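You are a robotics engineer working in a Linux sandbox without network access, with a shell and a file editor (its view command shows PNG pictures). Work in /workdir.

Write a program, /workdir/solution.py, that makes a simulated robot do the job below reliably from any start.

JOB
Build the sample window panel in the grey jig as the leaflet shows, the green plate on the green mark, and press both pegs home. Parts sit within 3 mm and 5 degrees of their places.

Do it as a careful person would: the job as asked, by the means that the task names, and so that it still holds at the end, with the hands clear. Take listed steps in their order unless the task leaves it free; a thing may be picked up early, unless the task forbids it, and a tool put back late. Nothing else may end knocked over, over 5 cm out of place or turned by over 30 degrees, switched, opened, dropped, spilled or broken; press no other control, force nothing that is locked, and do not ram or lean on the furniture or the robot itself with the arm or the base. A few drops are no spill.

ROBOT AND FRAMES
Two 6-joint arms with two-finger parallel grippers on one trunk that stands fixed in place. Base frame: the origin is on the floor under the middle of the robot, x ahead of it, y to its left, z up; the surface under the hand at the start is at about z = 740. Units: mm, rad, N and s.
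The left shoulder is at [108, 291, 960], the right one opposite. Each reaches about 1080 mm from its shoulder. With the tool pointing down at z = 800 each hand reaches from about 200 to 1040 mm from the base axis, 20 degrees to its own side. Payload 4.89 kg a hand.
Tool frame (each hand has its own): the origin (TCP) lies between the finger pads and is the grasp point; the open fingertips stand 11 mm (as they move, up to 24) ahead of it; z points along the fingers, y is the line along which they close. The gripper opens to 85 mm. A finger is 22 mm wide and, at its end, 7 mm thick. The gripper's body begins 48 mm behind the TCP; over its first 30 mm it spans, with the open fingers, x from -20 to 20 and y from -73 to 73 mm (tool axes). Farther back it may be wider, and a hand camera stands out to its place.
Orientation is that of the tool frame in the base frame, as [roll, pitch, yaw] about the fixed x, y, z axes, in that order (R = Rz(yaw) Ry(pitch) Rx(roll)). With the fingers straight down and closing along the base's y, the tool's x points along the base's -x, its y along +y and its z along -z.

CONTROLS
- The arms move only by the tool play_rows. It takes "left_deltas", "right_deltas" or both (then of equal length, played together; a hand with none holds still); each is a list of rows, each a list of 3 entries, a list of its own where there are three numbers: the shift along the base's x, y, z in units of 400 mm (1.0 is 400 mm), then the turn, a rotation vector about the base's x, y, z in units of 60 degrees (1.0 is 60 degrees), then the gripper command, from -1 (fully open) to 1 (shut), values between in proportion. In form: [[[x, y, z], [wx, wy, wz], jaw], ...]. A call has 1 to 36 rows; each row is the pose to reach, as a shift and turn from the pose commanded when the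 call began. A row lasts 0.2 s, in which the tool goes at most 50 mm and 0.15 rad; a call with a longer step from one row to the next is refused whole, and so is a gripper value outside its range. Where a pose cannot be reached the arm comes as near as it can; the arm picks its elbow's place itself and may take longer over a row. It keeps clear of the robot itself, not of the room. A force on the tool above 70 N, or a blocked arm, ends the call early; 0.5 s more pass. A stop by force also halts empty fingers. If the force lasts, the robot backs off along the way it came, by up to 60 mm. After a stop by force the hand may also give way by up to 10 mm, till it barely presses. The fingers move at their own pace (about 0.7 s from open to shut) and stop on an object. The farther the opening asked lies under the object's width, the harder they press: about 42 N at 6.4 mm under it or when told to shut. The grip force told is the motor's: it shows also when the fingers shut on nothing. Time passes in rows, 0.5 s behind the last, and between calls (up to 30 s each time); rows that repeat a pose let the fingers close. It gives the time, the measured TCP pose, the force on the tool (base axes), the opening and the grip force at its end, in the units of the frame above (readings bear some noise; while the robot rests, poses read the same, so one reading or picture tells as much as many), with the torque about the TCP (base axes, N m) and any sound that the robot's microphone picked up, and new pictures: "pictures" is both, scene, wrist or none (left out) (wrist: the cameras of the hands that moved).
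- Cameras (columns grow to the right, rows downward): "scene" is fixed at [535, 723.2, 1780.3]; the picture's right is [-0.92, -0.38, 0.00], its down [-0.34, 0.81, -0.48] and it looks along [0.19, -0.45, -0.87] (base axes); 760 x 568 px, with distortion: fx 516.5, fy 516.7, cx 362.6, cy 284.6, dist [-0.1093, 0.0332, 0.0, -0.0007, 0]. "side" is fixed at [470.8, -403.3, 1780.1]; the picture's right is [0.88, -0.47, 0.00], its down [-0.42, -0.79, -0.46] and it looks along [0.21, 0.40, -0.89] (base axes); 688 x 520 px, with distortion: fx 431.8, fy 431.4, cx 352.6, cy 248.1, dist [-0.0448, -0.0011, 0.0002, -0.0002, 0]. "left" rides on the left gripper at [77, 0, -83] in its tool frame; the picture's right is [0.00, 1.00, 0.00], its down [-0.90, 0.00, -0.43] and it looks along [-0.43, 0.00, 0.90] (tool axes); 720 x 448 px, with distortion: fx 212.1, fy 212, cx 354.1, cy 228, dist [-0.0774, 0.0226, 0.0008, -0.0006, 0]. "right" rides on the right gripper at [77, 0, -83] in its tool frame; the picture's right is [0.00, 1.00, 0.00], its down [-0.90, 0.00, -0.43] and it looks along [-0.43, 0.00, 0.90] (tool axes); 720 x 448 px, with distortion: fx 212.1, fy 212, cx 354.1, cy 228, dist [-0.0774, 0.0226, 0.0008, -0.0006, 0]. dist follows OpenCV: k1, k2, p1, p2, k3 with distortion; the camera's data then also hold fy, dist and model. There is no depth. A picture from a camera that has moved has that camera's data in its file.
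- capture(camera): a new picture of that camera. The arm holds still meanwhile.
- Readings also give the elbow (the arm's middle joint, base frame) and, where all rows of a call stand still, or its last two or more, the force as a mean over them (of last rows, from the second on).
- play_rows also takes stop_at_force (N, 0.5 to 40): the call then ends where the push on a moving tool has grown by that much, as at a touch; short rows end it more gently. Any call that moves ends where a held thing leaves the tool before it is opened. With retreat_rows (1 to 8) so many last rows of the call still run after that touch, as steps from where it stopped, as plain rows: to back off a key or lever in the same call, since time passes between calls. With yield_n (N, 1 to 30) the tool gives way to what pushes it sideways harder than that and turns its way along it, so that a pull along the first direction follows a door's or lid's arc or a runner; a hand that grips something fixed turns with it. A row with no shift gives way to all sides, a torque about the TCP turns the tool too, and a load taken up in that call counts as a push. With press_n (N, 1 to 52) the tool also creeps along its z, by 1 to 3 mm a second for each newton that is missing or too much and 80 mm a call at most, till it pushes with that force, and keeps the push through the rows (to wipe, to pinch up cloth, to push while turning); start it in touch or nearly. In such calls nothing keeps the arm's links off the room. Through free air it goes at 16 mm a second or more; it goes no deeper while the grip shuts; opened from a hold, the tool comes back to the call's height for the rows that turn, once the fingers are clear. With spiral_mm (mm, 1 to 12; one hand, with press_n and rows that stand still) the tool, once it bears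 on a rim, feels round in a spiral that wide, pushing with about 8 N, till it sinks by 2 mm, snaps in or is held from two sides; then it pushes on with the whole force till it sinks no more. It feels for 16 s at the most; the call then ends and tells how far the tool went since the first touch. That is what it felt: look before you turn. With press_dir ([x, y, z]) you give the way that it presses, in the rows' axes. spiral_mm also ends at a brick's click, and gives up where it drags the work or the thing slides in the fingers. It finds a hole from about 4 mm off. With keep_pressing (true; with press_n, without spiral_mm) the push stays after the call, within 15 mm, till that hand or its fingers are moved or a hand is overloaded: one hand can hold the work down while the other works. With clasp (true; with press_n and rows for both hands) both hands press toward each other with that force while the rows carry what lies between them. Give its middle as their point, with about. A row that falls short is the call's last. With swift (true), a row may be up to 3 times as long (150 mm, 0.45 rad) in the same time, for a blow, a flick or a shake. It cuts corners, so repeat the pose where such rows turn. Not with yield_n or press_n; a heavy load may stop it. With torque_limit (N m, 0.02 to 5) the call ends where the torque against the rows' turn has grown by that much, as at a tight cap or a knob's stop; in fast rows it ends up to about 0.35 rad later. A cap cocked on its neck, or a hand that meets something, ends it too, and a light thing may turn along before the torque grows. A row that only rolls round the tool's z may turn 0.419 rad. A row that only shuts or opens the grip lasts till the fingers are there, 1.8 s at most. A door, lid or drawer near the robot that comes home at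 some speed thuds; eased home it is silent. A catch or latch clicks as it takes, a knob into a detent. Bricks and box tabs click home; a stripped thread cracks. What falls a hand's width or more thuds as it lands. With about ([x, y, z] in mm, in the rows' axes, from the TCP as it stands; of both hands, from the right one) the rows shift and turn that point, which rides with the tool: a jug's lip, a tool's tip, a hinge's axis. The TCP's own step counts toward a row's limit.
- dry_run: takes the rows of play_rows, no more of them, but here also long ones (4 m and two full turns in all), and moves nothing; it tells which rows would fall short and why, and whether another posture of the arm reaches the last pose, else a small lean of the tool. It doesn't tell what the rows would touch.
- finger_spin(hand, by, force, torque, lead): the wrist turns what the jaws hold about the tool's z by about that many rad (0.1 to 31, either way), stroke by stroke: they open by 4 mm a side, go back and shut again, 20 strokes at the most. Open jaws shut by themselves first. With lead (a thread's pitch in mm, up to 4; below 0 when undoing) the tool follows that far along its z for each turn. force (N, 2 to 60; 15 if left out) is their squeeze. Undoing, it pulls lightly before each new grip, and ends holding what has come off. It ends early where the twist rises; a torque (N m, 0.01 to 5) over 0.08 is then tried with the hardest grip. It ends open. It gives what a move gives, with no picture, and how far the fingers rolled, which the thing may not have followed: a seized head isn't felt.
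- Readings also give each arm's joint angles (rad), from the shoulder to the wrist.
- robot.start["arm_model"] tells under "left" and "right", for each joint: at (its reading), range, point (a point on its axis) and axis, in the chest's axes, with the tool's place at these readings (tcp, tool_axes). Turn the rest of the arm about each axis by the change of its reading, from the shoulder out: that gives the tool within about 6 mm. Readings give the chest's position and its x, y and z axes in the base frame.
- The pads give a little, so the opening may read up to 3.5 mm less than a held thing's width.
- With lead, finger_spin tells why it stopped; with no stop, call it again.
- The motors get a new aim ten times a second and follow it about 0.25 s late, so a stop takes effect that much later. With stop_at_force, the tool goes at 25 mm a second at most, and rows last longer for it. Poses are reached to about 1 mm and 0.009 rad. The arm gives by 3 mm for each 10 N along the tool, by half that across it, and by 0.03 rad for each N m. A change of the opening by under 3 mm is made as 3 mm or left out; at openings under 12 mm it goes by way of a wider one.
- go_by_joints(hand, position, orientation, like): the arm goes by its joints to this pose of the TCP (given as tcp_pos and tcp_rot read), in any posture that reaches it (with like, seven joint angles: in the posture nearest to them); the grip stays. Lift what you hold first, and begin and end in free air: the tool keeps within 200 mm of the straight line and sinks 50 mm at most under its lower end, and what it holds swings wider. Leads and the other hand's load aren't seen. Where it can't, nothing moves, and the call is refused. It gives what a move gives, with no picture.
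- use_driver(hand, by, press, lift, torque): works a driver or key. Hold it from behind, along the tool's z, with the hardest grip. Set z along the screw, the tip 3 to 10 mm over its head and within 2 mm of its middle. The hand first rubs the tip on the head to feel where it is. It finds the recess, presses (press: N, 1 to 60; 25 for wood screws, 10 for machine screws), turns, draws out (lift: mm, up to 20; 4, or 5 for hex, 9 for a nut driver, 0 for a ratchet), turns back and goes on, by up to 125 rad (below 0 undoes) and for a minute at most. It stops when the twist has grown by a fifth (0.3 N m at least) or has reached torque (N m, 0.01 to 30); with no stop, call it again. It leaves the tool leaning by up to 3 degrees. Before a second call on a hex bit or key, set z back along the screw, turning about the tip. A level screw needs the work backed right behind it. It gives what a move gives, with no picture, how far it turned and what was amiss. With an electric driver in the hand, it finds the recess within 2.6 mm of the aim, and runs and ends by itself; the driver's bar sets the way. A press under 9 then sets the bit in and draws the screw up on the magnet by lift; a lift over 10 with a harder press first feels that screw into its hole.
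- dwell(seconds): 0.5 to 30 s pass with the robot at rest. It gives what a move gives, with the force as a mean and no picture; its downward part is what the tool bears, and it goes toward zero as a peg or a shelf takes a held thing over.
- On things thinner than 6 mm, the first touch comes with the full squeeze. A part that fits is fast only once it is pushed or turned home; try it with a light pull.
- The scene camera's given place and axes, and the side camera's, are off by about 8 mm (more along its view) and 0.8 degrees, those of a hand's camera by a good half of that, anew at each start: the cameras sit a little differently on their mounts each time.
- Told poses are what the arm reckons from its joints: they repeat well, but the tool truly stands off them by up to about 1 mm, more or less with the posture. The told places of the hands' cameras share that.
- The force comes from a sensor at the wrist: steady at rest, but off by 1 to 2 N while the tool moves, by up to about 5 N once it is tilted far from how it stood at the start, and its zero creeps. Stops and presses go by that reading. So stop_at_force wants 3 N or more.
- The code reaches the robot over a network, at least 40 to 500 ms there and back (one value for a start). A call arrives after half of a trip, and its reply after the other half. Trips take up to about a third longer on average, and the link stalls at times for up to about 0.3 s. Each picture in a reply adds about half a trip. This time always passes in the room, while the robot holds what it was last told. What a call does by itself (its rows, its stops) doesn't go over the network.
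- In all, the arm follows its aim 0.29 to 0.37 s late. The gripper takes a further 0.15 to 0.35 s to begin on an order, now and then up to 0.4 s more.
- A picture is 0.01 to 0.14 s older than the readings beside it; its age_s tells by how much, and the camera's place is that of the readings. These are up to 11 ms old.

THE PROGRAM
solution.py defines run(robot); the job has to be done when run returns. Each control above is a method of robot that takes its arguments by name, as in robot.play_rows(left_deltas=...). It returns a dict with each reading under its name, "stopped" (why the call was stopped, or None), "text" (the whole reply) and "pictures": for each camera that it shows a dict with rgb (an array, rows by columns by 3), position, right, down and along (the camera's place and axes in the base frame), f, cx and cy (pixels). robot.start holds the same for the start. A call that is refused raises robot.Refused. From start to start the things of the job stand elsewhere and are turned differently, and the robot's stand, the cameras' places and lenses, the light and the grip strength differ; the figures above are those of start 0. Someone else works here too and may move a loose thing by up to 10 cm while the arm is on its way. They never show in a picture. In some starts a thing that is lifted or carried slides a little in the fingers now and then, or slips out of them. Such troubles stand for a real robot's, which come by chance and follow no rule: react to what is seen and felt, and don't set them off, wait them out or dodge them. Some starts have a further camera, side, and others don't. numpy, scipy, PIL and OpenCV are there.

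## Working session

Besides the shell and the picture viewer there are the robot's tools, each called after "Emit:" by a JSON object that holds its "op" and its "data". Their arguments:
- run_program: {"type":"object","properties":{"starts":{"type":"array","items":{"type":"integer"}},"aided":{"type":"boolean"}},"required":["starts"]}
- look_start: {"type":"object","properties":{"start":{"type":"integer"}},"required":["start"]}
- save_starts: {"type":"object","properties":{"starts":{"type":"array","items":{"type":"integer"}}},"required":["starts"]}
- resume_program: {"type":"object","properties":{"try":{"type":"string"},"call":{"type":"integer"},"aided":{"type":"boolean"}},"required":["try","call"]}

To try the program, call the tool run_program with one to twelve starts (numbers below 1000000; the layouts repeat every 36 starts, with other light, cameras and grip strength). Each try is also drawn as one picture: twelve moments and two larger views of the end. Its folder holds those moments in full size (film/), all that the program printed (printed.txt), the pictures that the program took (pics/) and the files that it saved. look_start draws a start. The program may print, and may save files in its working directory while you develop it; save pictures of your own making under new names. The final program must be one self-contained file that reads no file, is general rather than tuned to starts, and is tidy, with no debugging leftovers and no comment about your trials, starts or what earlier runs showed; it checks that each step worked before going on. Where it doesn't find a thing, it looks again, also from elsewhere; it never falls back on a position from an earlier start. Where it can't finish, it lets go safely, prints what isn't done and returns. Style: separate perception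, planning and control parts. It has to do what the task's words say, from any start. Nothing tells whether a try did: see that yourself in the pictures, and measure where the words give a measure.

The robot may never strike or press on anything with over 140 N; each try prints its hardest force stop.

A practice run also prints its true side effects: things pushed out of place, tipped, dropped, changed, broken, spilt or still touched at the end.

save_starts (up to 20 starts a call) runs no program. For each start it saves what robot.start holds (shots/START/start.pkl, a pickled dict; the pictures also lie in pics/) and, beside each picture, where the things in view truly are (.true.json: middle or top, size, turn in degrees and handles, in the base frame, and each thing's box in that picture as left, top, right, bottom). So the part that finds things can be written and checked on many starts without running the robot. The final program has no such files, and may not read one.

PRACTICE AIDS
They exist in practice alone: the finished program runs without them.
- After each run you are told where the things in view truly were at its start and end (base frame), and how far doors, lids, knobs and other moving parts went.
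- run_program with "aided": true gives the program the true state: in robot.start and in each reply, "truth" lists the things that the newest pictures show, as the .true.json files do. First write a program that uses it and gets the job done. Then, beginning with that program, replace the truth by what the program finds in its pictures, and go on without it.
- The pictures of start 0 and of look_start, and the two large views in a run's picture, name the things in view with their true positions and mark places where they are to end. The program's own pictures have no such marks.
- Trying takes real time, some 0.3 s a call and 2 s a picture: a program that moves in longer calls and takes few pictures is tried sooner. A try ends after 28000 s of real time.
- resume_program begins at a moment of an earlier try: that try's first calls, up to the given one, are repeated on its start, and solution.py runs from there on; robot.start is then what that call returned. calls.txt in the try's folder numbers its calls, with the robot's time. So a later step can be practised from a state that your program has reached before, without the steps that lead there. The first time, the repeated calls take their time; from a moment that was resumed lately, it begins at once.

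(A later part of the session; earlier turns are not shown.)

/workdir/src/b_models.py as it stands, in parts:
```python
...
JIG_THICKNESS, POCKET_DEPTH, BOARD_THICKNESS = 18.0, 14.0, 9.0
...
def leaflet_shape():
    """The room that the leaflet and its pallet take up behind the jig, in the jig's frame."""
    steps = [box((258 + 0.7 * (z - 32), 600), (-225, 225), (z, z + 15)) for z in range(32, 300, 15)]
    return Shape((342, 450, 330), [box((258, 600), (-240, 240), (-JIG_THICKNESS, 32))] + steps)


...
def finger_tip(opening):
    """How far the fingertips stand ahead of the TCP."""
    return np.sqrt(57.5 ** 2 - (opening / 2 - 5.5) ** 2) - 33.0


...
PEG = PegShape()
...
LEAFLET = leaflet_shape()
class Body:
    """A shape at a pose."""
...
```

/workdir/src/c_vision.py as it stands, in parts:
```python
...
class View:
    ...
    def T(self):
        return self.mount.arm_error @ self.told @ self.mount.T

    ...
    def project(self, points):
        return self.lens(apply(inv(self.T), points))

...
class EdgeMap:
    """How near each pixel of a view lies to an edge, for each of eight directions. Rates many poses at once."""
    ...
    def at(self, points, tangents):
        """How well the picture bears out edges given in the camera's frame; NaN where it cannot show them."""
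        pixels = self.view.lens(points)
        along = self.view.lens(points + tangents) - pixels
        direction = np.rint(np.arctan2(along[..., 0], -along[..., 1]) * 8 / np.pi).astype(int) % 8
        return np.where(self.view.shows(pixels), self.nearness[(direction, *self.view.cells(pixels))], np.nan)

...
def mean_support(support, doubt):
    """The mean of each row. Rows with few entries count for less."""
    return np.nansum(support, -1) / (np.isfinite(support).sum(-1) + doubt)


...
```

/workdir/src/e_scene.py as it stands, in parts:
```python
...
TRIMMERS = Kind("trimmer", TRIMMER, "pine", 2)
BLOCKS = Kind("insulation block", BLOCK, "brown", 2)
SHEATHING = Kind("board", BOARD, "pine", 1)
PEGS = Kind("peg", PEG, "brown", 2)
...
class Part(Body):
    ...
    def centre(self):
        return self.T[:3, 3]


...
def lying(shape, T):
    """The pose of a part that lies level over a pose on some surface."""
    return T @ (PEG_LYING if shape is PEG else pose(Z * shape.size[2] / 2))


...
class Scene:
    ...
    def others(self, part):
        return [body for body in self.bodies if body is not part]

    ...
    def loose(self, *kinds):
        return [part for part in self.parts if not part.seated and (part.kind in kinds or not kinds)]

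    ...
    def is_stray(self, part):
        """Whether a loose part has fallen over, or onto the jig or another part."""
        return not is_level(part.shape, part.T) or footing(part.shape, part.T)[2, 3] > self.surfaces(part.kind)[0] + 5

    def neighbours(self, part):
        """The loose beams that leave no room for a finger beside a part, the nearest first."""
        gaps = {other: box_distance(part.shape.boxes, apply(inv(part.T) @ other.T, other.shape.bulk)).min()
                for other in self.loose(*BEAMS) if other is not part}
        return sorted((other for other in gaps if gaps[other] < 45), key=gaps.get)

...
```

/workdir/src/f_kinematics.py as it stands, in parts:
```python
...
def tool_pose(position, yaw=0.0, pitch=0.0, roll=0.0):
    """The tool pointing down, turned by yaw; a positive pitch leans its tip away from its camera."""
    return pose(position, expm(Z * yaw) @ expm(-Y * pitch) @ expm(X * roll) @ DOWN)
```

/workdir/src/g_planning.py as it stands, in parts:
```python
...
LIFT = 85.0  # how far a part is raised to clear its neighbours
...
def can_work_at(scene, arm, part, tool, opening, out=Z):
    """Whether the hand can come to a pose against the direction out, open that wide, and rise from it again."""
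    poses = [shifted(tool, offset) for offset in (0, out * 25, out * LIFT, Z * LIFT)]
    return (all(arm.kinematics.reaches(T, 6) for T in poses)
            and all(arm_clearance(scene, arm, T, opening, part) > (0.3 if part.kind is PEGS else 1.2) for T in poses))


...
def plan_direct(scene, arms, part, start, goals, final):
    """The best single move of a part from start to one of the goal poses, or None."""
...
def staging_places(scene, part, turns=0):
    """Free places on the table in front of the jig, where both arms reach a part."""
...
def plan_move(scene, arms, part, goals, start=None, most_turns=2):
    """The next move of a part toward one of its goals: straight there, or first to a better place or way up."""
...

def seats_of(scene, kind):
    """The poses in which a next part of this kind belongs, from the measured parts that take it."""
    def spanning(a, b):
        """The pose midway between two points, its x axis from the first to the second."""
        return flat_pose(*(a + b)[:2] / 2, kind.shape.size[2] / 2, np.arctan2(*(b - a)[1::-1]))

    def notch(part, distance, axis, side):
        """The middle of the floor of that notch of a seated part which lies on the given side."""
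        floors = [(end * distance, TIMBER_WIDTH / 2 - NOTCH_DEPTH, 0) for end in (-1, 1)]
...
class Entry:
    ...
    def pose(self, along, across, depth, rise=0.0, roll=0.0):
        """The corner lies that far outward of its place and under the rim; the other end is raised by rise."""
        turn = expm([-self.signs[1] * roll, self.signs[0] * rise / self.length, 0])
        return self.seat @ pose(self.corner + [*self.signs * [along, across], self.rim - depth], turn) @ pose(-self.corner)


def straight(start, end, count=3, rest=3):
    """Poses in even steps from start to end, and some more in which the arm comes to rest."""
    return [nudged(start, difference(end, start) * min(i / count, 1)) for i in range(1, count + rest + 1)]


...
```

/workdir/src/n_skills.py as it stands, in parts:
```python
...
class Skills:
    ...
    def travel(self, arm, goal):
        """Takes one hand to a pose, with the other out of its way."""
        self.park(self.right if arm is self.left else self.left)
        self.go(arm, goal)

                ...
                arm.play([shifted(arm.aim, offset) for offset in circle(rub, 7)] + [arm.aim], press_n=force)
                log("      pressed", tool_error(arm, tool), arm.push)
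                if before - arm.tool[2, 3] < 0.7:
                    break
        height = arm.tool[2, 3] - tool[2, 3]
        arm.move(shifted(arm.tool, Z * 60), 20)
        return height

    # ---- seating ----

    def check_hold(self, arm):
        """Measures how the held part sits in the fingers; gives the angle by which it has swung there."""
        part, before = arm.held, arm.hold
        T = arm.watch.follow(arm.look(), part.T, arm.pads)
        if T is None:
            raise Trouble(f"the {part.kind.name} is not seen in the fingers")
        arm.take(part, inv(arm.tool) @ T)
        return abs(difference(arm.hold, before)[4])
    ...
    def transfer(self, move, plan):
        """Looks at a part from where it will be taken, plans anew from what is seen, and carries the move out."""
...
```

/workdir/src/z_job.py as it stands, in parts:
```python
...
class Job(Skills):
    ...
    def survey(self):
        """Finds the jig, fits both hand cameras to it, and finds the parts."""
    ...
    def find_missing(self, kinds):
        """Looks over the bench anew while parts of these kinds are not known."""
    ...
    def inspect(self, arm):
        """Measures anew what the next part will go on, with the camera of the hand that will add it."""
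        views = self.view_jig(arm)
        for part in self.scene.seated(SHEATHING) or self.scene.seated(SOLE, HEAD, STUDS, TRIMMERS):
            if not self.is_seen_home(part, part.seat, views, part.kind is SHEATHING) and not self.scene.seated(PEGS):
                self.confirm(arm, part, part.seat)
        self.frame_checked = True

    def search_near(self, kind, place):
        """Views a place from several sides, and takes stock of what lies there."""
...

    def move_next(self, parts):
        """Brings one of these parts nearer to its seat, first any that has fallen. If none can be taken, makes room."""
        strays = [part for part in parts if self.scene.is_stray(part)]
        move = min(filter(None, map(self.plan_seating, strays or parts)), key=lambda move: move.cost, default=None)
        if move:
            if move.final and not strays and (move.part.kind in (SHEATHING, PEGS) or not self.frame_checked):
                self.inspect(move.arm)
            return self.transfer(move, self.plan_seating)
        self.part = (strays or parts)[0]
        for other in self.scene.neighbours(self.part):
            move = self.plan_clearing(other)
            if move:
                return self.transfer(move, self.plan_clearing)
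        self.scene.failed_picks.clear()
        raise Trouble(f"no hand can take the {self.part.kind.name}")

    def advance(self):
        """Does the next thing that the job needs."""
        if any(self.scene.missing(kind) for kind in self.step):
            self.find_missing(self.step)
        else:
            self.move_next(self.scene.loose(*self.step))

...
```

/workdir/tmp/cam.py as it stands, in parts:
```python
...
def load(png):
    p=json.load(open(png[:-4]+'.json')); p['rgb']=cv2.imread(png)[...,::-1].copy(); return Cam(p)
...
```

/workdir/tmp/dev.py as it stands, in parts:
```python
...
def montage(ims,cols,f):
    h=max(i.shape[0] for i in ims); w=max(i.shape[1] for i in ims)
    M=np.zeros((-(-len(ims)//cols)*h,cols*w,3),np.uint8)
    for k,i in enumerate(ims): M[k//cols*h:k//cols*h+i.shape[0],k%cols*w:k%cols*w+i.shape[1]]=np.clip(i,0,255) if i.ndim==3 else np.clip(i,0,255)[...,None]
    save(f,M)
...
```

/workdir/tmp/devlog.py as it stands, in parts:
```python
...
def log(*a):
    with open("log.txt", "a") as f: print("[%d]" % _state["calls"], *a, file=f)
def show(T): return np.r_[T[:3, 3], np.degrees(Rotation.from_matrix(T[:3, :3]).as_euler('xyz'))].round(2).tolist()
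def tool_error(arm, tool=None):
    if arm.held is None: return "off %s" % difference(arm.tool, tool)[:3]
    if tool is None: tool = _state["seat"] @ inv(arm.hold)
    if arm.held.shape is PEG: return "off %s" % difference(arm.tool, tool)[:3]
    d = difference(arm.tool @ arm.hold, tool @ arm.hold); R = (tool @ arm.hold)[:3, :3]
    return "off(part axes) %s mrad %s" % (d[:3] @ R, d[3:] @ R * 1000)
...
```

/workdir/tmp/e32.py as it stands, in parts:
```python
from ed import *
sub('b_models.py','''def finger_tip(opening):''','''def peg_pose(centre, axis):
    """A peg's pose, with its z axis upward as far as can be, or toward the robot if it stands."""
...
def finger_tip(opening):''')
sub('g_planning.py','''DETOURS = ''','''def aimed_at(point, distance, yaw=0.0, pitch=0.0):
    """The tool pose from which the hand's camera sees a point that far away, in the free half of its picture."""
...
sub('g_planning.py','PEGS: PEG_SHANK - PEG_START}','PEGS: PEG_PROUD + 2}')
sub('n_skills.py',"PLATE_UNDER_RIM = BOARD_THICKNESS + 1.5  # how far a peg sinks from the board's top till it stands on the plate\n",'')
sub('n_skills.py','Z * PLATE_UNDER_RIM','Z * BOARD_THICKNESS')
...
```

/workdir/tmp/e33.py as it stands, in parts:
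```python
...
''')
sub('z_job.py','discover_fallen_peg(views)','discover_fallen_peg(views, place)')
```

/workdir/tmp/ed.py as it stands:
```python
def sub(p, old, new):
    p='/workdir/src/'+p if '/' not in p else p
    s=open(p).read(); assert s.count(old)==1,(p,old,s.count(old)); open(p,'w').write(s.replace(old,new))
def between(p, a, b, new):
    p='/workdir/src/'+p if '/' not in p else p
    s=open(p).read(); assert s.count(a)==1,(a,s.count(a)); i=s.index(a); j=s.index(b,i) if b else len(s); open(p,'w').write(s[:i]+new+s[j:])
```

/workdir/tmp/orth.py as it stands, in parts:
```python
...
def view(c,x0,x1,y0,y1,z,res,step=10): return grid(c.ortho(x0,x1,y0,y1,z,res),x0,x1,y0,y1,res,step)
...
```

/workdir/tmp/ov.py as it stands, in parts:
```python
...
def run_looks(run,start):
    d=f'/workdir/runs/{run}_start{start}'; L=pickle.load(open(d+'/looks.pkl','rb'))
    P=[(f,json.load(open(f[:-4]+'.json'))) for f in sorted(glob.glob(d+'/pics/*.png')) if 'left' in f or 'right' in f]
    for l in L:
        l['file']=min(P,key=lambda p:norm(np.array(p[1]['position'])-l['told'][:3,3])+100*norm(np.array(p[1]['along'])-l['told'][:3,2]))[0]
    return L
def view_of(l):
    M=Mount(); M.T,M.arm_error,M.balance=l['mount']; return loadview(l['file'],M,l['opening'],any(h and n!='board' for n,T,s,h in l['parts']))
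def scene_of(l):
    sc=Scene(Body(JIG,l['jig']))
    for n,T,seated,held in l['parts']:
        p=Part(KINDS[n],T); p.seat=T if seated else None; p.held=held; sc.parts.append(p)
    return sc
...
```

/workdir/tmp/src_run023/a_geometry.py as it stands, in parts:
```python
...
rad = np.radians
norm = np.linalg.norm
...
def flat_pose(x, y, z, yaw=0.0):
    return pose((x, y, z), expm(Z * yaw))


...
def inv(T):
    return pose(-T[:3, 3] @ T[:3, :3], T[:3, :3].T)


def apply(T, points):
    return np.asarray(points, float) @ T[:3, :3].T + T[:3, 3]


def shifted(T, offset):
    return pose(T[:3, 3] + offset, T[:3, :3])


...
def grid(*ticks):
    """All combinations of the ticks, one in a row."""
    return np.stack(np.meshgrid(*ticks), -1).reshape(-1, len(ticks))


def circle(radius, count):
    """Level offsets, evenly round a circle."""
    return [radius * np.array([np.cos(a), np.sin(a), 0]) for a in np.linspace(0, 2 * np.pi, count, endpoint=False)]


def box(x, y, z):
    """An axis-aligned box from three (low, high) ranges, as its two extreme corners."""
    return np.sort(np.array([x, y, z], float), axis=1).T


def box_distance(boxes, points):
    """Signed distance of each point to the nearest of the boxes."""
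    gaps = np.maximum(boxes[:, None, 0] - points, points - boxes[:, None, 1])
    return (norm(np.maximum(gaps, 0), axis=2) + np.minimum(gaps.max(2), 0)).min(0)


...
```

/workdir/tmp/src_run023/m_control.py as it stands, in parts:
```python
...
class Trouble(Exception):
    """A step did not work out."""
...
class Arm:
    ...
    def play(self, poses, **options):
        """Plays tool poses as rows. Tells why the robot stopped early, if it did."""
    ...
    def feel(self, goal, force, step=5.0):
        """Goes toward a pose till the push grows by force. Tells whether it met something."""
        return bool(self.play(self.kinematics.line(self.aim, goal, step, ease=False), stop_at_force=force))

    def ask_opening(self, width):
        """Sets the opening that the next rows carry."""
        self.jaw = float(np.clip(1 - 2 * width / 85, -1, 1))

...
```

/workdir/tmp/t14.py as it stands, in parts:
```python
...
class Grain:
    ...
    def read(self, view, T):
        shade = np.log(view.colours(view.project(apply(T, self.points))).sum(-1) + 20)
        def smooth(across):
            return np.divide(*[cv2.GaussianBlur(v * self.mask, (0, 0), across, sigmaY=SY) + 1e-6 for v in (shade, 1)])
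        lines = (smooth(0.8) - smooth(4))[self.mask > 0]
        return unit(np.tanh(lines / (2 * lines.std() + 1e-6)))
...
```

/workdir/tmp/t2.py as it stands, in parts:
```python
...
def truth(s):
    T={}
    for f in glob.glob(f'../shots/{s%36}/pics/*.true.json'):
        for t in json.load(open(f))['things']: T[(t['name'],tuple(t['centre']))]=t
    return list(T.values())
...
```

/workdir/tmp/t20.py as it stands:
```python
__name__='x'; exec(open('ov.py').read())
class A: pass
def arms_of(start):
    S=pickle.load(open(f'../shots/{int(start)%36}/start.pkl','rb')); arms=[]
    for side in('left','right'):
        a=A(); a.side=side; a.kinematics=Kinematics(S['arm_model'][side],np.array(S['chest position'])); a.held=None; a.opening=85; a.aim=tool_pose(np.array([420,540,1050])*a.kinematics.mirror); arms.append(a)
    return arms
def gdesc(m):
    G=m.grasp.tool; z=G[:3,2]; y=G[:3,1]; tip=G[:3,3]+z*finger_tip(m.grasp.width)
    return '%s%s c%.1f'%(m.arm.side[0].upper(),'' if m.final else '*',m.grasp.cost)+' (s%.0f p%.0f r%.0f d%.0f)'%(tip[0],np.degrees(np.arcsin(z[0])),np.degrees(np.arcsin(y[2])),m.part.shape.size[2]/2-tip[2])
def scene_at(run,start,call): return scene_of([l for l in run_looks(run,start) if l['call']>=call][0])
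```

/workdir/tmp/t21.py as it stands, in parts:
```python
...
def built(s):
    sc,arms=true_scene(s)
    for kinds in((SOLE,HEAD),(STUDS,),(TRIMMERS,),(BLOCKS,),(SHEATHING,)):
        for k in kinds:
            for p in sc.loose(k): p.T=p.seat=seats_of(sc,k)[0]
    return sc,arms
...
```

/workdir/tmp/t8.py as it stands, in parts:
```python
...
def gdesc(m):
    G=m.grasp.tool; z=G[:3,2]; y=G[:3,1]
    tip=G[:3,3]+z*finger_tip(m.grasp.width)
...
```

```bash
cd /workdir/tmp; cat > t35.py <<'EOF'
__name__='x'; exec(open('t20.py').read())
ims=[]
for run,s,c in (('023',29,310),('023',29,250),('023',29,306),('024',46,12),('024',54,12),('024',37,12)):
    l=min(run_looks(run,s),key=lambda l:abs(l['call']-c)); v=view_of(l); sc=scene_of(l)
    im=np.clip(v.image,0,255).astype(np.uint8).copy()
    for x,z,col in((258,32,(255,0,0)),(258,-18,(0,255,0)),(248,32,(0,255,255))):
        for q in v.project(apply(sc.jig.T,[(x,y,z) for y in range(-240,241,8)])): cv2.circle(im,tuple(np.rint(q).astype(int)),1,col,-1)
    ims.append(im)
montage(ims,2,'a.png')
EOF
python3 t35.py; python3 - <<'EOF'
import json,glob
for s in (29,10,18,1):
    f=sorted(glob.glob(f'/workdir/shots/{s}/pics/*scene*.true.json'))[0]
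    d=json.load(open(f)); d=d if isinstance(d,list) else list(d.values())[0]
    print(s,[(t['name'],t.get('centre'),t.get('size')) for t in d if any(k in t['name'] for k in('jig','leaf','pallet'))])
EOF
```

```text
Traceback (most recent call last):
  File "<stdin>", line 5, in <module>
TypeError: 'float' object is not iterable
```

View /workdir/tmp/a.png

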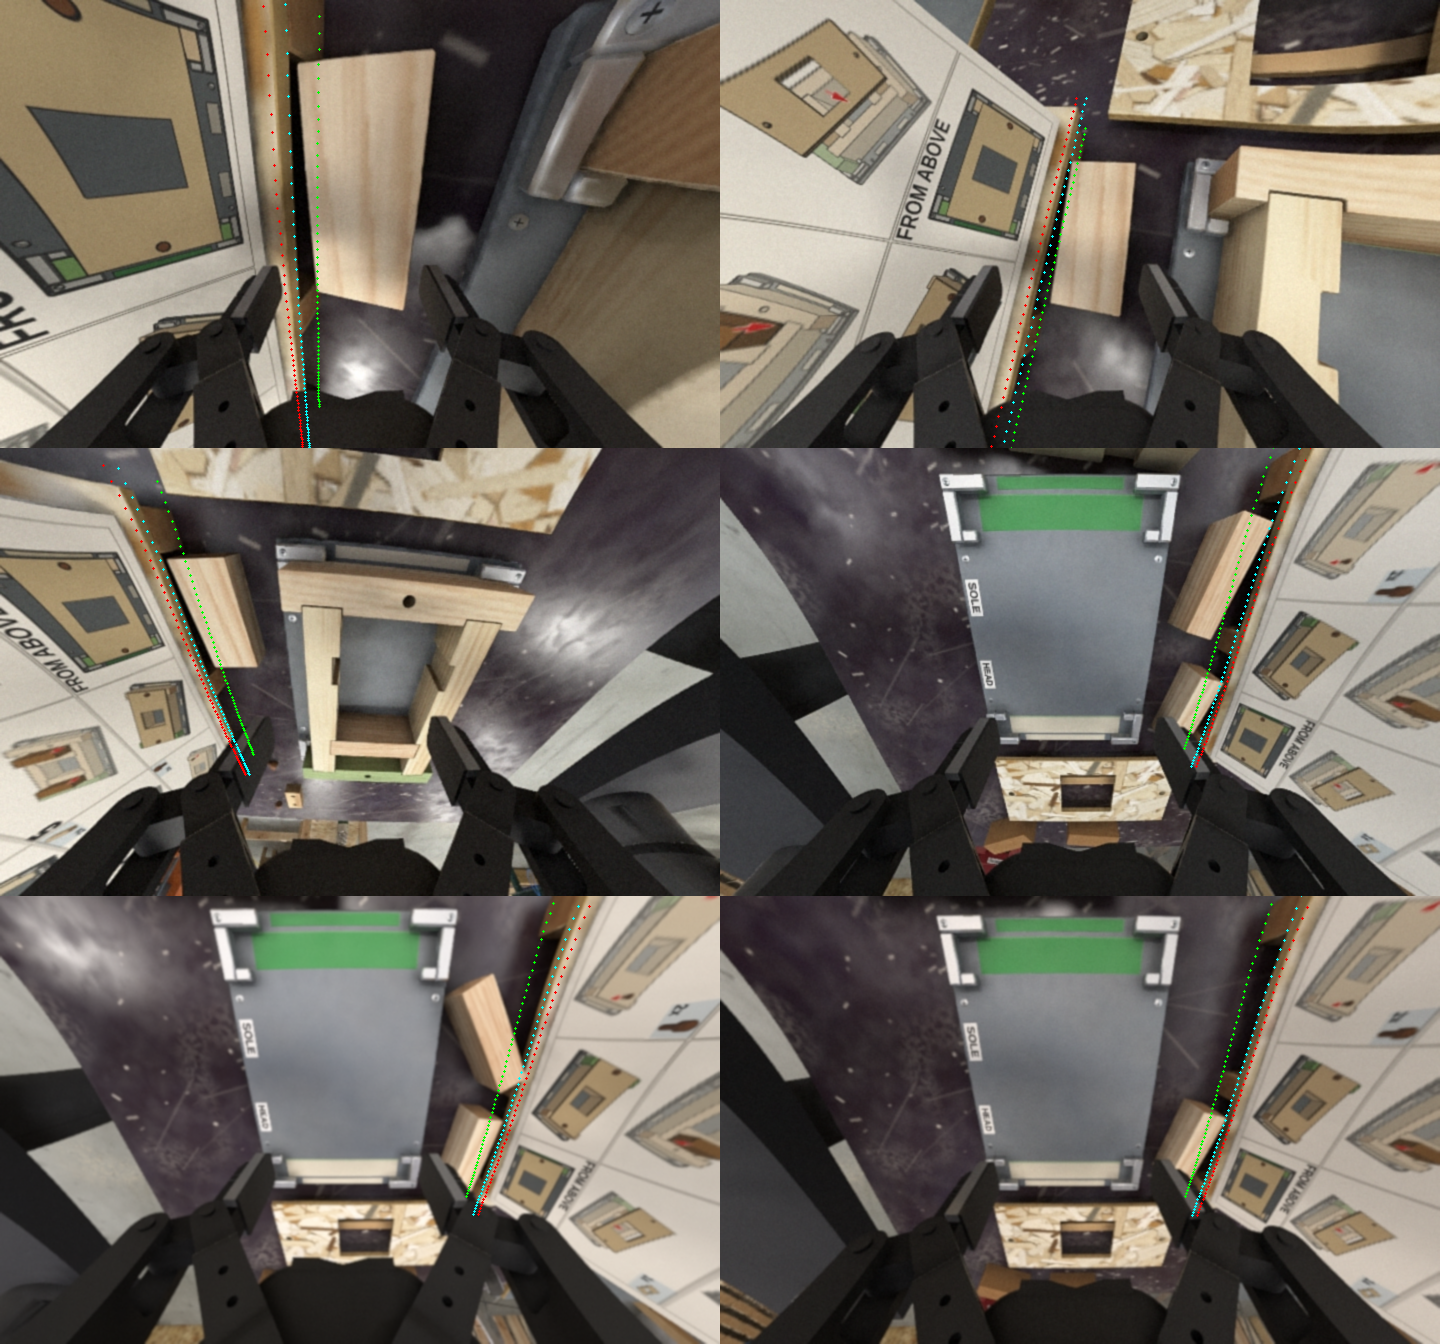

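```bash
cd /workdir/tmp; cat > t36.py <<'EOF'
__name__='x'; exec(open('t20.py').read())
for run,s in (('023',29),('024',46),('024',54),('024',37),('024',39)):
    L=run_looks(run,s); sc=scene_of(L[-1]); V=[view_of(l) for l in L[1:] if not any(h for n,T,se,h in l['parts'])]
    P=apply(sc.jig.T,(258,0,32)); V=[v for v in V if norm(v.eye-P)<420][:40]
    E=[EdgeMap(v,2.5) for v in V]; xs=np.arange(240,275,1.); zs=np.arange(5,50,1.); S=np.zeros((len(xs),len(zs)))
    G=grid(xs,zs); pts=np.stack([np.stack(np.broadcast_arrays(G[:,0],y,G[:,1]),-1) for y in np.arange(-200,201,20.)],1)
    W=pts@sc.jig.T[:3,:3].T+sc.jig.T[:3,3]
    sup=np.concatenate([e.at(apply(inv(e.view.T),W),np.broadcast_to(sc.jig.T[:3,1]@e.view.T[:3,:3],W.shape)) for e in E],1)
    S=mean_support(sup,10); out=[]
    for _ in range(4):
        i=S.argmax(); out.append((G[i].tolist(),round(S[i],2))); S[norm(G-G[i],axis=1)<6]=0
    print(s,len(V),out)
EOF
python3 t36.py; cat t8.py | head -60
```

```text
29 40 [([267.0, 38.0], np.float64(0.77)), ([255.0, 32.0], np.float64(0.74)), ([255.0, 20.0], np.float64(0.66)), ([270.0, 32.0], np.float64(0.63))]
46 40 [([268.0, 37.0], np.float64(0.76)), ([256.0, 31.0], np.float64(0.73)), ([256.0, 19.0], np.float64(0.6)), ([271.0, 31.0], np.float64(0.58))]
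54 40 [([267.0, 38.0], np.float64(0.78)), ([255.0, 32.0], np.float64(0.72)), ([255.0, 20.0], np.float64(0.68)), ([249.0, 38.0], np.float64(0.6))]
37 40 [([267.0, 37.0], np.float64(0.68)), ([255.0, 31.0], np.float64(0.62)), ([255.0, 20.0], np.float64(0.62)), ([259.0, 14.0], np.float64(0.49))]
39 40 [([256.0, 30.0], np.float64(0.71)), ([268.0, 36.0], np.float64(0.71)), ([255.0, 20.0], np.float64(0.64)), ([259.0, 15.0], np.float64(0.51))]
__name__='x'; exec(open('t2.py').read())
KN={'sole plate':SOLE,'head plate':HEAD,'wall stud':STUDS,'window trimmer':TRIMMERS,'insulation block':BLOCKS,'sheathing board':SHEATHING}
class A: pass
RNG=np.random.default_rng(0)
def true_scene(s):
    S=pickle.load(open(f'../shots/{s}/start.pkl','rb')); arms=[]
    for side in('left','right'):
        a=A(); a.side=side; a.kinematics=Kinematics(S["arm_model"][side],np.array(S["chest position"])); arms.append(a)
    sc=Scene(Body(JIG,flat_pose(*jig_true(s))))
    for t in truth(s):
        if t['name'] in KN:
            k=KN[t['name']]; c=list(t['centre']); c[2]=740+k.shape.size[2]/2+(32 if k is SHEATHING else 0)
            sc.parts.append(Part(k,flat_pose(*c,rad(t['yaw']+90*(k is BLOCKS)))))
        if 'peg' in t['name']: sc.parts.append(Part(PEGS,lying(PEG,flat_pose(*t['centre'][:2],740,RNG.uniform(0,6.28)))))
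    sc.parts.append(Part(PEG_STAND,sc.jig.T@flat_pose(175,425,-4,np.pi/2)))
    return sc,arms
def gdesc(m):
    G=m.grasp.tool; z=G[:3,2]; y=G[:3,1]
    tip=G[:3,3]+z*finger_tip(m.grasp.width)
    return '%s%s c%.1f'%(m.arm.side[0].upper(),'' if m.final else '*',m.grasp.cost)+(' (s%.0f p%.0f r%.0f d%.0f)'%(tip[0],np.degrees(np.arcsin(z[0])),np.degrees(np.arcsin(y[2])),m.part.shape.size[2]/2-tip[2]) if m.grasp.cost>0 else '')
if 'planonly' in sys.argv:
  for s in range(36):
    sc,arms=true_scene(s); out=[]; t=time.time()
    for kinds in((SOLE,HEAD),(STUDS,),(TRIMMERS,),(BLOCKS,),(SHEATHING,),(PEGS,)):
        while any(sc.loose(k) for k in kinds):
            ms=[plan_move(sc,arms,p,seats_of(sc,k)) for k in kinds for p in sc.loose(k)]
            if not any(ms): out.append('FAIL '+kinds[0].name); p=[p for k in kinds for p in sc.loose(k)][0]; p.T=seats_of(sc,p.kind)[0]; p.seat=p.T; continue
            m=min((m for m in ms if m),key=lambda m:m.cost)
            if m.grasp.cost>0 or not m.final: out.append(m.part.kind.name[:4]+' '+gdesc(m))
            m.part.T=m.goal; m.part.seat=m.goal if m.final else None
    print(s,'%.0fs'%(time.time()-t),' | '.join(out))
```

```bash
cd /workdir/tmp; cat > e34.py <<'EOF'
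from ed import *
sub('b_models.py','box((258, 600), (-240, 240), (-JIG_THICKNESS, 32))','box((255, 600), (-240, 240), (-JIG_THICKNESS, 32))')
sub('g_planning.py','''def seats_of(scene, kind):''','''def plan_drag(scene, arms, part):
    """A stroke of the shut fingers on a part's top that slides it to where it has most room: arm, tool pose, shift; or None."""
    def gap(shift):
        points = apply(shifted(part.T, shift + Z * 3), part.shape.bulk)
        return min(box_distance(body.shape.boxes, apply(inv(body.T), points)).min() for body in obstacles)

    def worth(shift):
        return min(gap(shift), 30) - min(norm(part.centre + shift - arm.kinematics.base) for arm in arms) / 10

    underside = apply(part.T, part.shape.bulk)[:, 2].min()
    obstacles = [body for body in scene.others(part) + [Body(LEAFLET, scene.jig.T)]
                 if apply(body.T, body.shape.bulk)[:, 2].max() > underside + 5]
    column = apply(part.T, X * (PEG.neck - PEG.end) / 2 * (part.kind is PEGS)) + Z * np.arange(0, 200, 0.5)[:, None]
    top = column[np.argmax(box_distance(part.shape.boxes, apply(inv(part.T), column)) > 0)]
    shifts = [shift for shift in circle(22, 12) + circle(45, 12) if min(gap(shift / 2), gap(shift)) > min(gap(0), 5) - 2]
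    for shift, pitch, turn, arm in itertools.product(sorted(shifts, key=worth, reverse=True)[:6], (0, 20, 35), (0, 60, -60), arms):
        heading = np.arctan2(*(top - arm.kinematics.base)[1::-1])
        tool = tool_pose(top, heading + rad(turn), rad(pitch)) @ pose(-Z * finger_tip(0))
        if all(can_work_at(scene, arm, part, shifted(tool, shift * share + Z * 6), 0) for share in (0, 0.5, 1)):
            return arm, tool, shift
    return None


def seats_of(scene, kind):''')
sub('n_skills.py','''    # ---- seating ----
''','''    def drag(self, part, arm, tool, shift):
        """Slides a part along under the shut fingers."""
        arm.ask_opening(0)
        self.travel(arm, shifted(tool, Z * LIFT))
        if arm.feel(shifted(tool, Z * 20), 4) or arm.feel(shifted(tool, -Z * 10), 4, 3):
            arm.play(straight(arm.aim, shifted(arm.aim, shift), int(norm(shift) / 3)), press_n=7, press_dir=[0, 0, -1])
            log("   dragged", shift, tool_error(arm, shifted(tool, shift)), arm.push)
            part.T = shifted(part.T, shift)
        arm.move(shifted(arm.tool, Z * LIFT), 20)

    # ---- seating ----
''')
between('z_job.py','    def move_next(self, parts):','    def advance(self):','''    def make_room(self, part):
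        """Takes a neighbour away from a part that the fingers cannot get round, or else drags it into the open."""
        self.part = part
        self.scene.failed_picks.clear()
        clearing = next(filter(None, map(self.plan_clearing, self.scene.neighbours(part))), None)
        if clearing:
            return self.transfer(clearing, self.plan_clearing)
        stroke = plan_drag(self.scene, self.arms, part)
        if not stroke:
            raise Trouble(f"no hand can take the {part.kind.name}")
        self.drag(part, *stroke)
        self.search_near(part.kind, part.centre)

    def move_next(self, parts):
        """Brings one of these parts nearer to its seat, first any that has fallen."""
        strays = [part for part in parts if self.scene.is_stray(part)]
        move = min(filter(None, map(self.plan_seating, strays or parts)), key=lambda move: move.cost, default=None)
        if not move or sum(norm(tool[:3, 3] - move.part.centre) < 70 for tool in self.scene.failed_picks) > 1:
            return self.make_room(move.part if move else (strays or parts)[0])
        if move.final and not strays and (move.part.kind in (SHEATHING, PEGS) or not self.frame_checked):
            self.inspect(move.arm)
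        self.transfer(move, self.plan_seating)

''')
EOF
python3 e34.py; cd ..; ./build.sh tmp/devlog.py; python3 tmp/lint.py; cd tmp; cat > t37.py <<'EOF'
__name__='x'; exec(open('t21.py').read().split("if 'list'")[0]); ts=true_scene; exec(open('t20.py').read())
sc=scene_at('023',29,250); arms=arms_of(29)
for p in sc.loose(TRIMMERS):
    t=time.time(); r=plan_drag(sc,arms,p); print(show(p.T), r and (r[0].side,show(r[1]),r[2].round()), time.time()-t)
    m=plan_move(sc,arms,p,seats_of(sc,TRIMMERS)); print('  before',m and gdesc(m))
    p.T=shifted(p.T,r[2]); m=plan_move(sc,arms,p,seats_of(sc,TRIMMERS)); print('  after',m and gdesc(m))
for s in (22,9,19,21):
    sc,arms=built(s)
    for p,t in zip(sc.loose(PEGS),[t for t in truth(s) if 'peg' in t['name']]): p.T=lying(PEG,flat_pose(*t['centre'][:2],740,rad(t['yaw'])))
    for p in sc.loose(PEGS):
        t=time.time(); r=plan_drag(sc,arms,p); print(s,show(p.T), r and (r[0].side,show(r[1]),r[2].round()), time.time()-t)
        m=plan_move(sc,arms,p,seats_of(sc,PEGS)); print('  before',m and gdesc(m))
        if r: p.T=shifted(p.T,r[2]); m=plan_move(sc,arms,p,seats_of(sc,PEGS)); print('  after',m and gdesc(m))
EOF
python3 t37.py; timeout 400 python3 t8.py planonly
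```

```text
undefined {}
unknown attrs {'arm': 1859, 'goal': 1865, 'final': 2131, 'face': 1358, 'width': 1383, 'grasp': 1824, 'cost': 2373, 'SIDEWAYS': 592, '_replace': 2148, 'GRAIN_STEPS': 602, 'start': 1395}
unused []
long lines 13 lines 2424
[946.3    0.61 759.21 -88.47  -0.17 -85.5 ] ('left', array([938.81,   4.15, 801.48, 180.  ,  20.  , 154.67]), array([-19.,  11.,   0.])) 0.07491135597229004
  before None
  after L* c11.5 (s0 p35 r-82 d32)
22 [918.  648.  748.9   0.   10.   21. ] ('left', array([ 904.67,  642.88,  786.65, -180.  ,    0.  , -165.21]), array([-22.,  39.,   0.])) 0.05151009559631348
0 3s trim L c1.3 (s0 p8 r0 d28) | insu R* c0.0 | peg L c1.4 (s-8 p45 r0 d12) | peg L* c0.0
1 2s 
2 2s stud L c4.0 (s0 p24 r0 d28) | trim R c4.0 (s18 p-16 r0 d28) | insu R c1.3 (s18 p0 r0 d11)
3 3s peg L* c0.0
4 2s peg L* c0.0
5 2s sole L c2.6 (s18 p-8 r0 d28) | trim R c1.3 (s18 p0 r0 d28) | insu R c1.3 (s-18 p0 r0 d11)
6 3s trim L c1.3 (s18 p0 r0 d28) | peg L* c2.0 (s1 p10 r-10 d17)
7 3s head L* c3.2 (s0 p0 r-8 d28) | peg L* c0.0 | peg R c1.4 (s-8 p45 r0 d12)
8 3s trim R c2.5 (s0 p0 r0 d16) | peg L* c0.0
9 3s sole L c5.3 (s18 p-24 r0 d28) | stud R c2.5 (s0 p0 r0 d16) | trim L c1.0 (s0 p0 r0 d28) | peg L* c0.0 | FAIL peg
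10 3s trim R c5.3 (s18 p-24 r0 d28) | insu R* c0.0 | peg L c1.4 (s-8 p45 r0 d12) | peg L* c2.0 (s1 p10 r-10 d17)
11 5s sole L* c8.8 (s0 p0 r-22 d28) | trim R c4.0 (s0 p-24 r0 d28) | trim L* c3.2 (s0 p0 r-8 d28) | peg L* c0.0
12 3s trim R c1.3 (s0 p8 r0 d28) | peg L* c1.0 (s-16 p-2 r0 d18)
13 2s insu R c1.3 (s-18 p0 r0 d11) | peg L c1.4 (s-8 p45 r0 d12)
14 4s trim L* c3.2 (s0 p0 r-8 d28) | insu R* c0.0 | peg L* c0.0
15 3s stud L* c4.5 (s-18 p0 r-8 d28) | trim R c2.7 (s0 p-16 r0 d28) | insu R c1.3 (s-18 p0 r0 d11) | peg L* c0.0
16 2s trim L c1.0 (s0 p0 r0 d28) | peg L* c0.0
17 3s peg L* c1.1 (s-16 p-2 r-0 d18)
18 4s trim L c2.7 (s0 p16 r0 d28) | trim R* c10.3 (s18 p-35 r7 d28) | insu R* c0.0 | peg L* c0.0
19 4s trim R c8.7 (s36 p-16 r0 d16) | insu R* c0.0 | peg L* c0.0
20 3s trim R c1.3 (s18 p0 r0 d28) | insu R c1.3 (s-18 p0 r0 d11) | peg L c1.4 (s-8 p45 r0 d12) | peg L* c1.0 (s-16 p-2 r0 d18)
21 5s trim L c1.3 (s-18 p0 r0 d28) | trim R* c6.5 (s0 p-20 r8 d28) | peg L* c0.0 | FAIL peg
22 5s trim L c7.8 (s-18 p24 r0 d16) | insu R* c0.0 | peg L* c2.0 (s1 p10 r-10 d17) | peg L* c4.4 (s-7 p62 r-0 d10)
23 4s stud L* c3.2 (s0 p0 r-8 d28) | trim L c1.0 (s0 p0 r0 d28) | trim L c2.6 (s-18 p8 r0 d28) | insu R* c0.0 | peg L* c0.0
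24 2s trim R c1.3 (s18 p0 r0 d28) | insu R c1.3 (s-18 p0 r0 d11)
25 3s trim L c4.0 (s0 p24 r0 d28) | insu R c2.6 (s-18 p8 r0 d11) | peg L* c4.0 (s0 p9 r-10 d13)
26 2s insu R c1.3 (s-18 p0 r0 d11)
27 2s peg L c1.4 (s-8 p45 r0 d12) | peg L c1.4 (s-8 p45 r0 d12)
28 3s head L c2.6 (s18 p-8 r0 d28) | trim L c1.3 (s0 p8 r0 d28) | trim L* c5.7 (s0 p34 r0 d28) | insu R c1.3 (s-18 p0 r0 d11) | peg L* c3.8 (s-21 p-35 r0 d13)
29 3s trim R c9.1 (s36 p-24 r0 d16) | insu R c2.6 (s18 p-8 r0 d11) | peg L* c2.0 (s1 p10 r-10 d17)
30 2s sole L c1.0 (s0 p0 r0 d28) | trim L c4.0 (s18 p16 r0 d28) | insu R c1.3 (s0 p8 r0 d11)
31 4s stud L c2.3 (s0 p-8 r0 d28) | peg L* c0.0
32 7s trim L* c6.7 (s0 p0 r-8 d16) | insu R* c0.0 | peg L* c0.0 | peg L* c2.9 (s-20 p-25 r0 d15)
33 4s head L c2.7 (s0 p16 r0 d28) | stud L c2.6 (s18 p-8 r0 d28) | trim R* c4.5 (s-18 p0 r-8 d28) | trim L* c8.8 (s0 p0 r-22 d28)
34 3s trim L c1.3 (s0 p-8 r0 d28) | trim R c1.3 (s0 p-8 r0 d28) | insu R c1.3 (s-18 p0 r0 d11) | peg L* c2.0 (s-18 p-14 r0 d16)
35 4s trim R* c7.8 (s-18 p20 r8 d28) | insu R c1.3 (s-18 p0 r0 d11) | peg L* c1.0 (s-16 p-2 r0 d18)Traceback (most recent call last):
  File "/workdir/tmp/t37.py", line 12, in <module>
    m=plan_move(sc,arms,p,seats_of(sc,PEGS)); print('  before',m and gdesc(m))
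                          ~~~~~~~~^^^^^^^^^
  File "/workdir/src/g_planning.py", line 299, in seats_of
    holes = apply(inv(scene.jig.T) @ scene.seated(SHEATHING)[0].T, [(s * PLATE_AT, 0, 0) for s in (-1, 1)])
                                     ~~~~~~~~~~~~~~~~~~~~~~~^^^
IndexError: list index out of range
```

```bash
cd /workdir; cat build.sh tmp/devlog.py tmp/cfg.py tmp/drops.py
```

```text
#!/bin/bash
# build.sh [dev files appended after the job]; with none, the logging lines are left out
cd /workdir
if [ $# -gt 0 ]; then cat src/[a-z]_*.py "$@" > solution.py
else cat src/[a-z]_*.py | grep -vE '^\s*(log\(|_state\[|_dbg\[)' | sed 's/except Snag as snag:/except Snag:/' > solution.py; fi
python3 -c "import ast;ast.parse(open('/workdir/solution.py').read())"


# ---- development only ----
import time as _time, pickle as _pickle
np.set_printoptions(precision=1, suppress=True, linewidth=170)
_state = {"calls": 0, "job": None}
def log(*a):
    with open("log.txt", "a") as f: print("[%d]" % _state["calls"], *a, file=f)
def show(T): return np.r_[T[:3, 3], np.degrees(Rotation.from_matrix(T[:3, :3]).as_euler('xyz'))].round(2).tolist()
def tool_error(arm, tool=None):
    if arm.held is None: return "off %s" % difference(arm.tool, tool)[:3]
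    if tool is None: tool = _state["seat"] @ inv(arm.hold)
    if arm.held.shape is PEG: return "off %s" % difference(arm.tool, tool)[:3]
    d = difference(arm.tool @ arm.hold, tool @ arm.hold); R = (tool @ arm.hold)[:3, :3]
    return "off(part axes) %s mrad %s" % (d[:3] @ R, d[3:] @ R * 1000)
def gdesc(m):
    G = m.grasp.tool; z = G[:3, 2]; y = G[:3, 1]; tip = G[:3, 3] + z * finger_tip(m.grasp.width)
    return '%s%s c%.1f (s%.0f p%.0f r%.0f d%.0f)' % (m.arm.side[0].upper(), '' if m.final else '*', m.grasp.cost, tip[0], np.degrees(np.arcsin(z[0])), np.degrees(np.arcsin(y[2])), m.part.shape.size[2] / 2 - tip[2])
_call = Link.call
def _logged_call(self, name, **k):
    _state["calls"] += 1
    r = _call(self, name, **k)
    if r.get("stopped") and "stop_at_force" not in k: log("STOP", r["stopped"])
    return r
Link.call = _logged_call
_fit = fit_pose
def fit_pose(body, views, *a, **k):
    T0 = body.T; s = _fit(body, views, *a, **k); _state.setdefault("shares", []).append(round(s, 2)); return s
def _wrap(name):
    f = getattr(Scene, name)
    if isinstance(Scene.__dict__[name], staticmethod): f0 = f; f = lambda self, *a, **k: f0(*a, **k)
    def g(self, *a, **k):
        body = a[0] if isinstance(a[0], Body) else self.jig
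        T0 = body.T; _state["shares"] = []; r = f(self, *a, **k); d = difference(body.T, T0); R = T0[:3, :3]
        if name != "refit" or len(a) < 3: log("   ", name, getattr(getattr(body, "kind", None), "name", ""), r, _state["shares"], d[:3] @ R, d[3:] @ R * 1000)
        return r
    setattr(Scene, name, g)
for _n in ("refit", "refit_seated"): _wrap(_n)
_follow = HoldWatch.follow
def _logged_follow(self, *a):
    r = _follow(self, *a); f = lambda v: (v * [1, 1, 1, 1e3, 1e3, 1e3])[[0, 1, 2, 4]]; m = _state["merit"]
    log("      watch", m[0][0], max(m[0]), f(m[1]), f(m[2]), "NONE" if r is None else "CHANGED" if abs(slip_between(r, a[1], a[2])[4]) > 1e-5 else ""); return r
HoldWatch.follow = _logged_follow
_survey = Job.survey
def _logged_survey(self):
    _survey(self)
    log("right error", show(inv(self.scene.jig.T) @ self.right.mount.arm_error @ self.scene.jig.T), "mounts", show(self.left.mount.T), show(self.right.mount.T))
    log("jig", show(self.scene.jig.T), [(p.kind.name[:4], np.rint(p.centre[:2]).tolist(), round(np.degrees(yaw_of(p.T)))) for p in self.scene.parts])
Job.survey = _logged_survey
_look = Arm.look
def _logged_look(self):
    v = _look(self); job = _state["job"]
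    if job is not None and job.scene is not None:
        _state.setdefault("looks", []).append(dict(call=_state["calls"], side=self.side, told=v.told, mount=(self.mount.T, self.mount.arm_error, self.mount.balance), opening=self.opening, jig=job.scene.jig.T, parts=[(p.kind.name, p.T, p.seated, p is self.held) for p in job.scene.parts]))
        _pickle.dump(_state["looks"], open("looks.pkl", "wb"))
    return v
Arm.look = _logged_look
_init = Skills.__init__
def _logged_init(self, robot):
    _init(self, robot); _state["job"] = self
Skills.__init__ = _logged_init

_run = run
def run(robot):
    import traceback
    try: _run(robot)
    except Exception as e: log(traceback.format_exc()); print("CRASH", repr(e)[:80])
_dbg = []
def flat(T): return expm(Z * yaw_of(T))

_SEED = 1
_CHANCE = {"sole": 0.04, "head": 0.04, "stud": 0.06, "trim": 0.08, "insu": 0.08, "boar": 0.35, "peg": 0.3}


# ---- drop harness ----
_DROP = dict(rng=None, when=None, count={}, chance=_CHANCE)
_pick = Skills.pick
def _harness_pick(self, move):
    if _DROP["rng"] is None: _DROP["rng"] = np.random.default_rng(int(np.asarray(self.link.robot.start["pictures"]["scene"]["rgb"]).sum()) + _SEED)
    rng, kind = _DROP["rng"], move.part.kind
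    key = (kind.name, len(self.scene.seated(kind))); _DROP["when"] = None
    if key not in _DROP["count"]:
        _DROP["count"][key] = 1
        if rng.random() < _DROP["chance"].get(kind.name[:4], 0): _DROP["when"] = int(rng.choice([0, 1, 2], p=[0.2, 0.65, 0.15]))
    _DROP["calls"] = 0
    _pick(self, move)
Skills.pick = _harness_pick
_arm_follow = Arm.follow
def _harness_follow(self, poses):
    if self.held and _DROP["when"] is not None:
        _DROP["calls"] += 1
        if _DROP["calls"] > _DROP["when"]:
            _DROP["when"] = None; k = int(_DROP["rng"].integers(1 if len(poses) > 1 else 0, len(poses)))
            if k > 30: self.play(poses[:k - 6]); poses = poses[k - 6:]; k = 6
            poses = (poses + [poses[-1]] * 3)[:k + 3]; jaw = float(np.clip(1 - 2 * (self.opening + 9) / 85, -1, 1))
            rows = [[(s[:3] / 400).tolist(), (s[3:] / rad(60)).tolist(), 1.0 if i < k else jaw] for i, s in enumerate(difference(T, self.aim) for T in poses)]
            self.link.call("play_rows", **{f"{self.side}_deltas": rows}); self.aim = self.tool
            lost, self.held = self.held, None; lost.T = self.tool @ self.hold; self.jaw = jaw
            log("HARNESS DROP", _DROP["calls"], k, show(lost.T))
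            raise Dropped(f"the {lost.kind.name} has been dropped")
    _arm_follow(self, poses)
Arm.follow = _harness_follow
```

```bash
cd /workdir; cat > tmp/dragtest.py <<'EOF'


# ---- drag test ----
def _drag_once(self, part):
    stroke = plan_drag(self.scene, self.arms, part); before = part.T; kind = part.kind
    log("DRAGTEST", kind.name, show(before), stroke and (stroke[0].side, show(stroke[1]), stroke[2]))
    if stroke:
        self.drag(part, *stroke); self.search_near(kind, part.centre)
        p = min(self.scene.loose(kind), key=lambda p: norm(p.centre - before[:3, 3]), default=None)
        log("DRAGTEST after", p and (show(p.T), p.centre - before[:3, 3]))
        return p
def _build(self):
    self.survey(); self.find_missing((PEGS,))
    for p in self.scene.loose(PEGS): _drag_once(self, p)
    p = min(self.scene.loose(TRIMMERS), key=lambda p: p.centre[0])
    # lay a trimmer on its side, then drag it
    move = plan_direct(self.scene, self.arms, p, p.T, list(staging_places(self.scene, p, 0)), False)
    self.transfer(move, self.plan_clearing)
    p = _drag_once(self, p) or p
    p = _drag_once(self, p) or p
    for p in self.scene.loose(TRIMMERS)[:2] + self.scene.loose(BLOCKS)[:1]: _drag_once(self, p)
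Job.build = _build
EOF
./build.sh tmp/devlog.py tmp/dragtest.py
```

```text
(no output)
```

Emit:
{"op": "run_program", "data": {"starts": [22,9]}}

```text
start 22: the program ran to its end; ended at 227 s after 88 calls; force stops 0; side effects: none; picture: runs/025_start22/film.png
truly, at the start (base frame, mm): sole plate middle [723.0, 537.0, 771.0], turned 178.0 degrees; head plate middle [746.0, 674.0, 771.0], turned 146.0 degrees; wall stud middle [770.0, 410.0, 771.0], turned 1.0 degrees; window trimmer middle [915.0, 260.0, 771.0], turned -88.0 degrees; insulation block middle [537.0, -396.0, 770.0], turned 168.0 degrees; wall stud middle [750.0, 472.0, 771.0], turned 178.0 degrees; window trimmer middle [949.0, 69.0, 771.0], turned -84.0 degrees; insulation block middle [887.0, -370.0, 770.0], turned -9.0 degrees; sheathing board middle [775.0, -170.0, 776.0], turned 0.0 degrees; oak peg middle [918.0, 648.0, 749.0], turned 21.0 degrees; oak peg middle [1088.0, 535.0, 749.0], turned -141.0 degrees
truly, at the end (base frame, mm): sole plate middle [723.0, 537.0, 771.0], turned 178.0 degrees; head plate middle [746.0, 674.0, 771.0], turned 146.0 degrees; wall stud middle [770.0, 410.0, 771.0], turned 1.0 degrees; window trimmer middle [802.0, 260.0, 777.0], turned -75.0 degrees; insulation block middle [537.0, -396.0, 770.0], turned 168.0 degrees; wall stud middle [750.0, 472.0, 771.0], turned 178.0 degrees; window trimmer middle [949.0, 69.0, 771.0], turned -84.0 degrees; insulation block middle [887.0, -370.0, 770.0], turned -9.0 degrees; sheathing board middle [775.0, -170.0, 776.0], turned 0.0 degrees; oak peg middle [928.0, 656.0, 749.0], turned 62.0 degrees; oak peg middle [1089.0, 534.0, 749.0], turned -90.0 degrees
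Stopped: the trimmer has slipped out of the fingers
Not in place: 1 x sole plate, 1 x head plate, 2 x stud, 2 x trimmer, 2 x insulation block, 1 x board, 2 x peg

start 9: the program ran to its end; ended at 161 s after 61 calls; force stops 0; side effects: none; picture: runs/025_start9/film.png
truly, at the start (base frame, mm): sole plate middle [1027.0, 392.0, 771.0], turned 119.0 degrees; head plate middle [607.0, 332.0, 771.0], turned -179.0 degrees; wall stud middle [666.0, 194.0, 771.0], turned -175.0 degrees; window trimmer middle [890.0, 72.0, 771.0], turned -78.0 degrees; insulation block middle [816.0, -629.0, 770.0], turned -100.0 degrees; wall stud middle [663.0, 274.0, 771.0], turned 0.0 degrees; window trimmer middle [865.0, -159.0, 771.0], turned -88.0 degrees; insulation block middle [658.0, -551.0, 770.0], turned -113.0 degrees; sheathing board middle [725.0, -370.0, 776.0], turned 0.0 degrees; oak peg middle [893.0, 269.0, 749.0], turned 17.0 degrees; oak peg middle [821.0, 360.0, 749.0], turned 110.0 degrees
truly, at the end (base frame, mm): sole plate middle [1027.0, 392.0, 771.0], turned 119.0 degrees; head plate middle [607.0, 332.0, 771.0], turned -179.0 degrees; wall stud middle [666.0, 194.0, 771.0], turned -175.0 degrees; window trimmer middle [890.0, 72.0, 771.0], turned -78.0 degrees; insulation block middle [816.0, -629.0, 770.0], turned -100.0 degrees; wall stud middle [663.0, 274.0, 771.0], turned 0.0 degrees; window trimmer middle [865.0, -159.0, 771.0], turned -88.0 degrees; insulation block middle [658.0, -551.0, 770.0], turned -113.0 degrees; sheathing board middle [725.0, -370.0, 776.0], turned 0.0 degrees; oak peg middle [896.0, 260.0, 749.0], turned -85.0 degrees; oak peg middle [821.0, 360.0, 749.0], turned 110.0 degrees
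Not in place: 1 x sole plate, 1 x head plate, 2 x stud, 2 x trimmer, 2 x insulation block, 1 x board, 2 x peg
CRASH IndexError('list index out of range')
```

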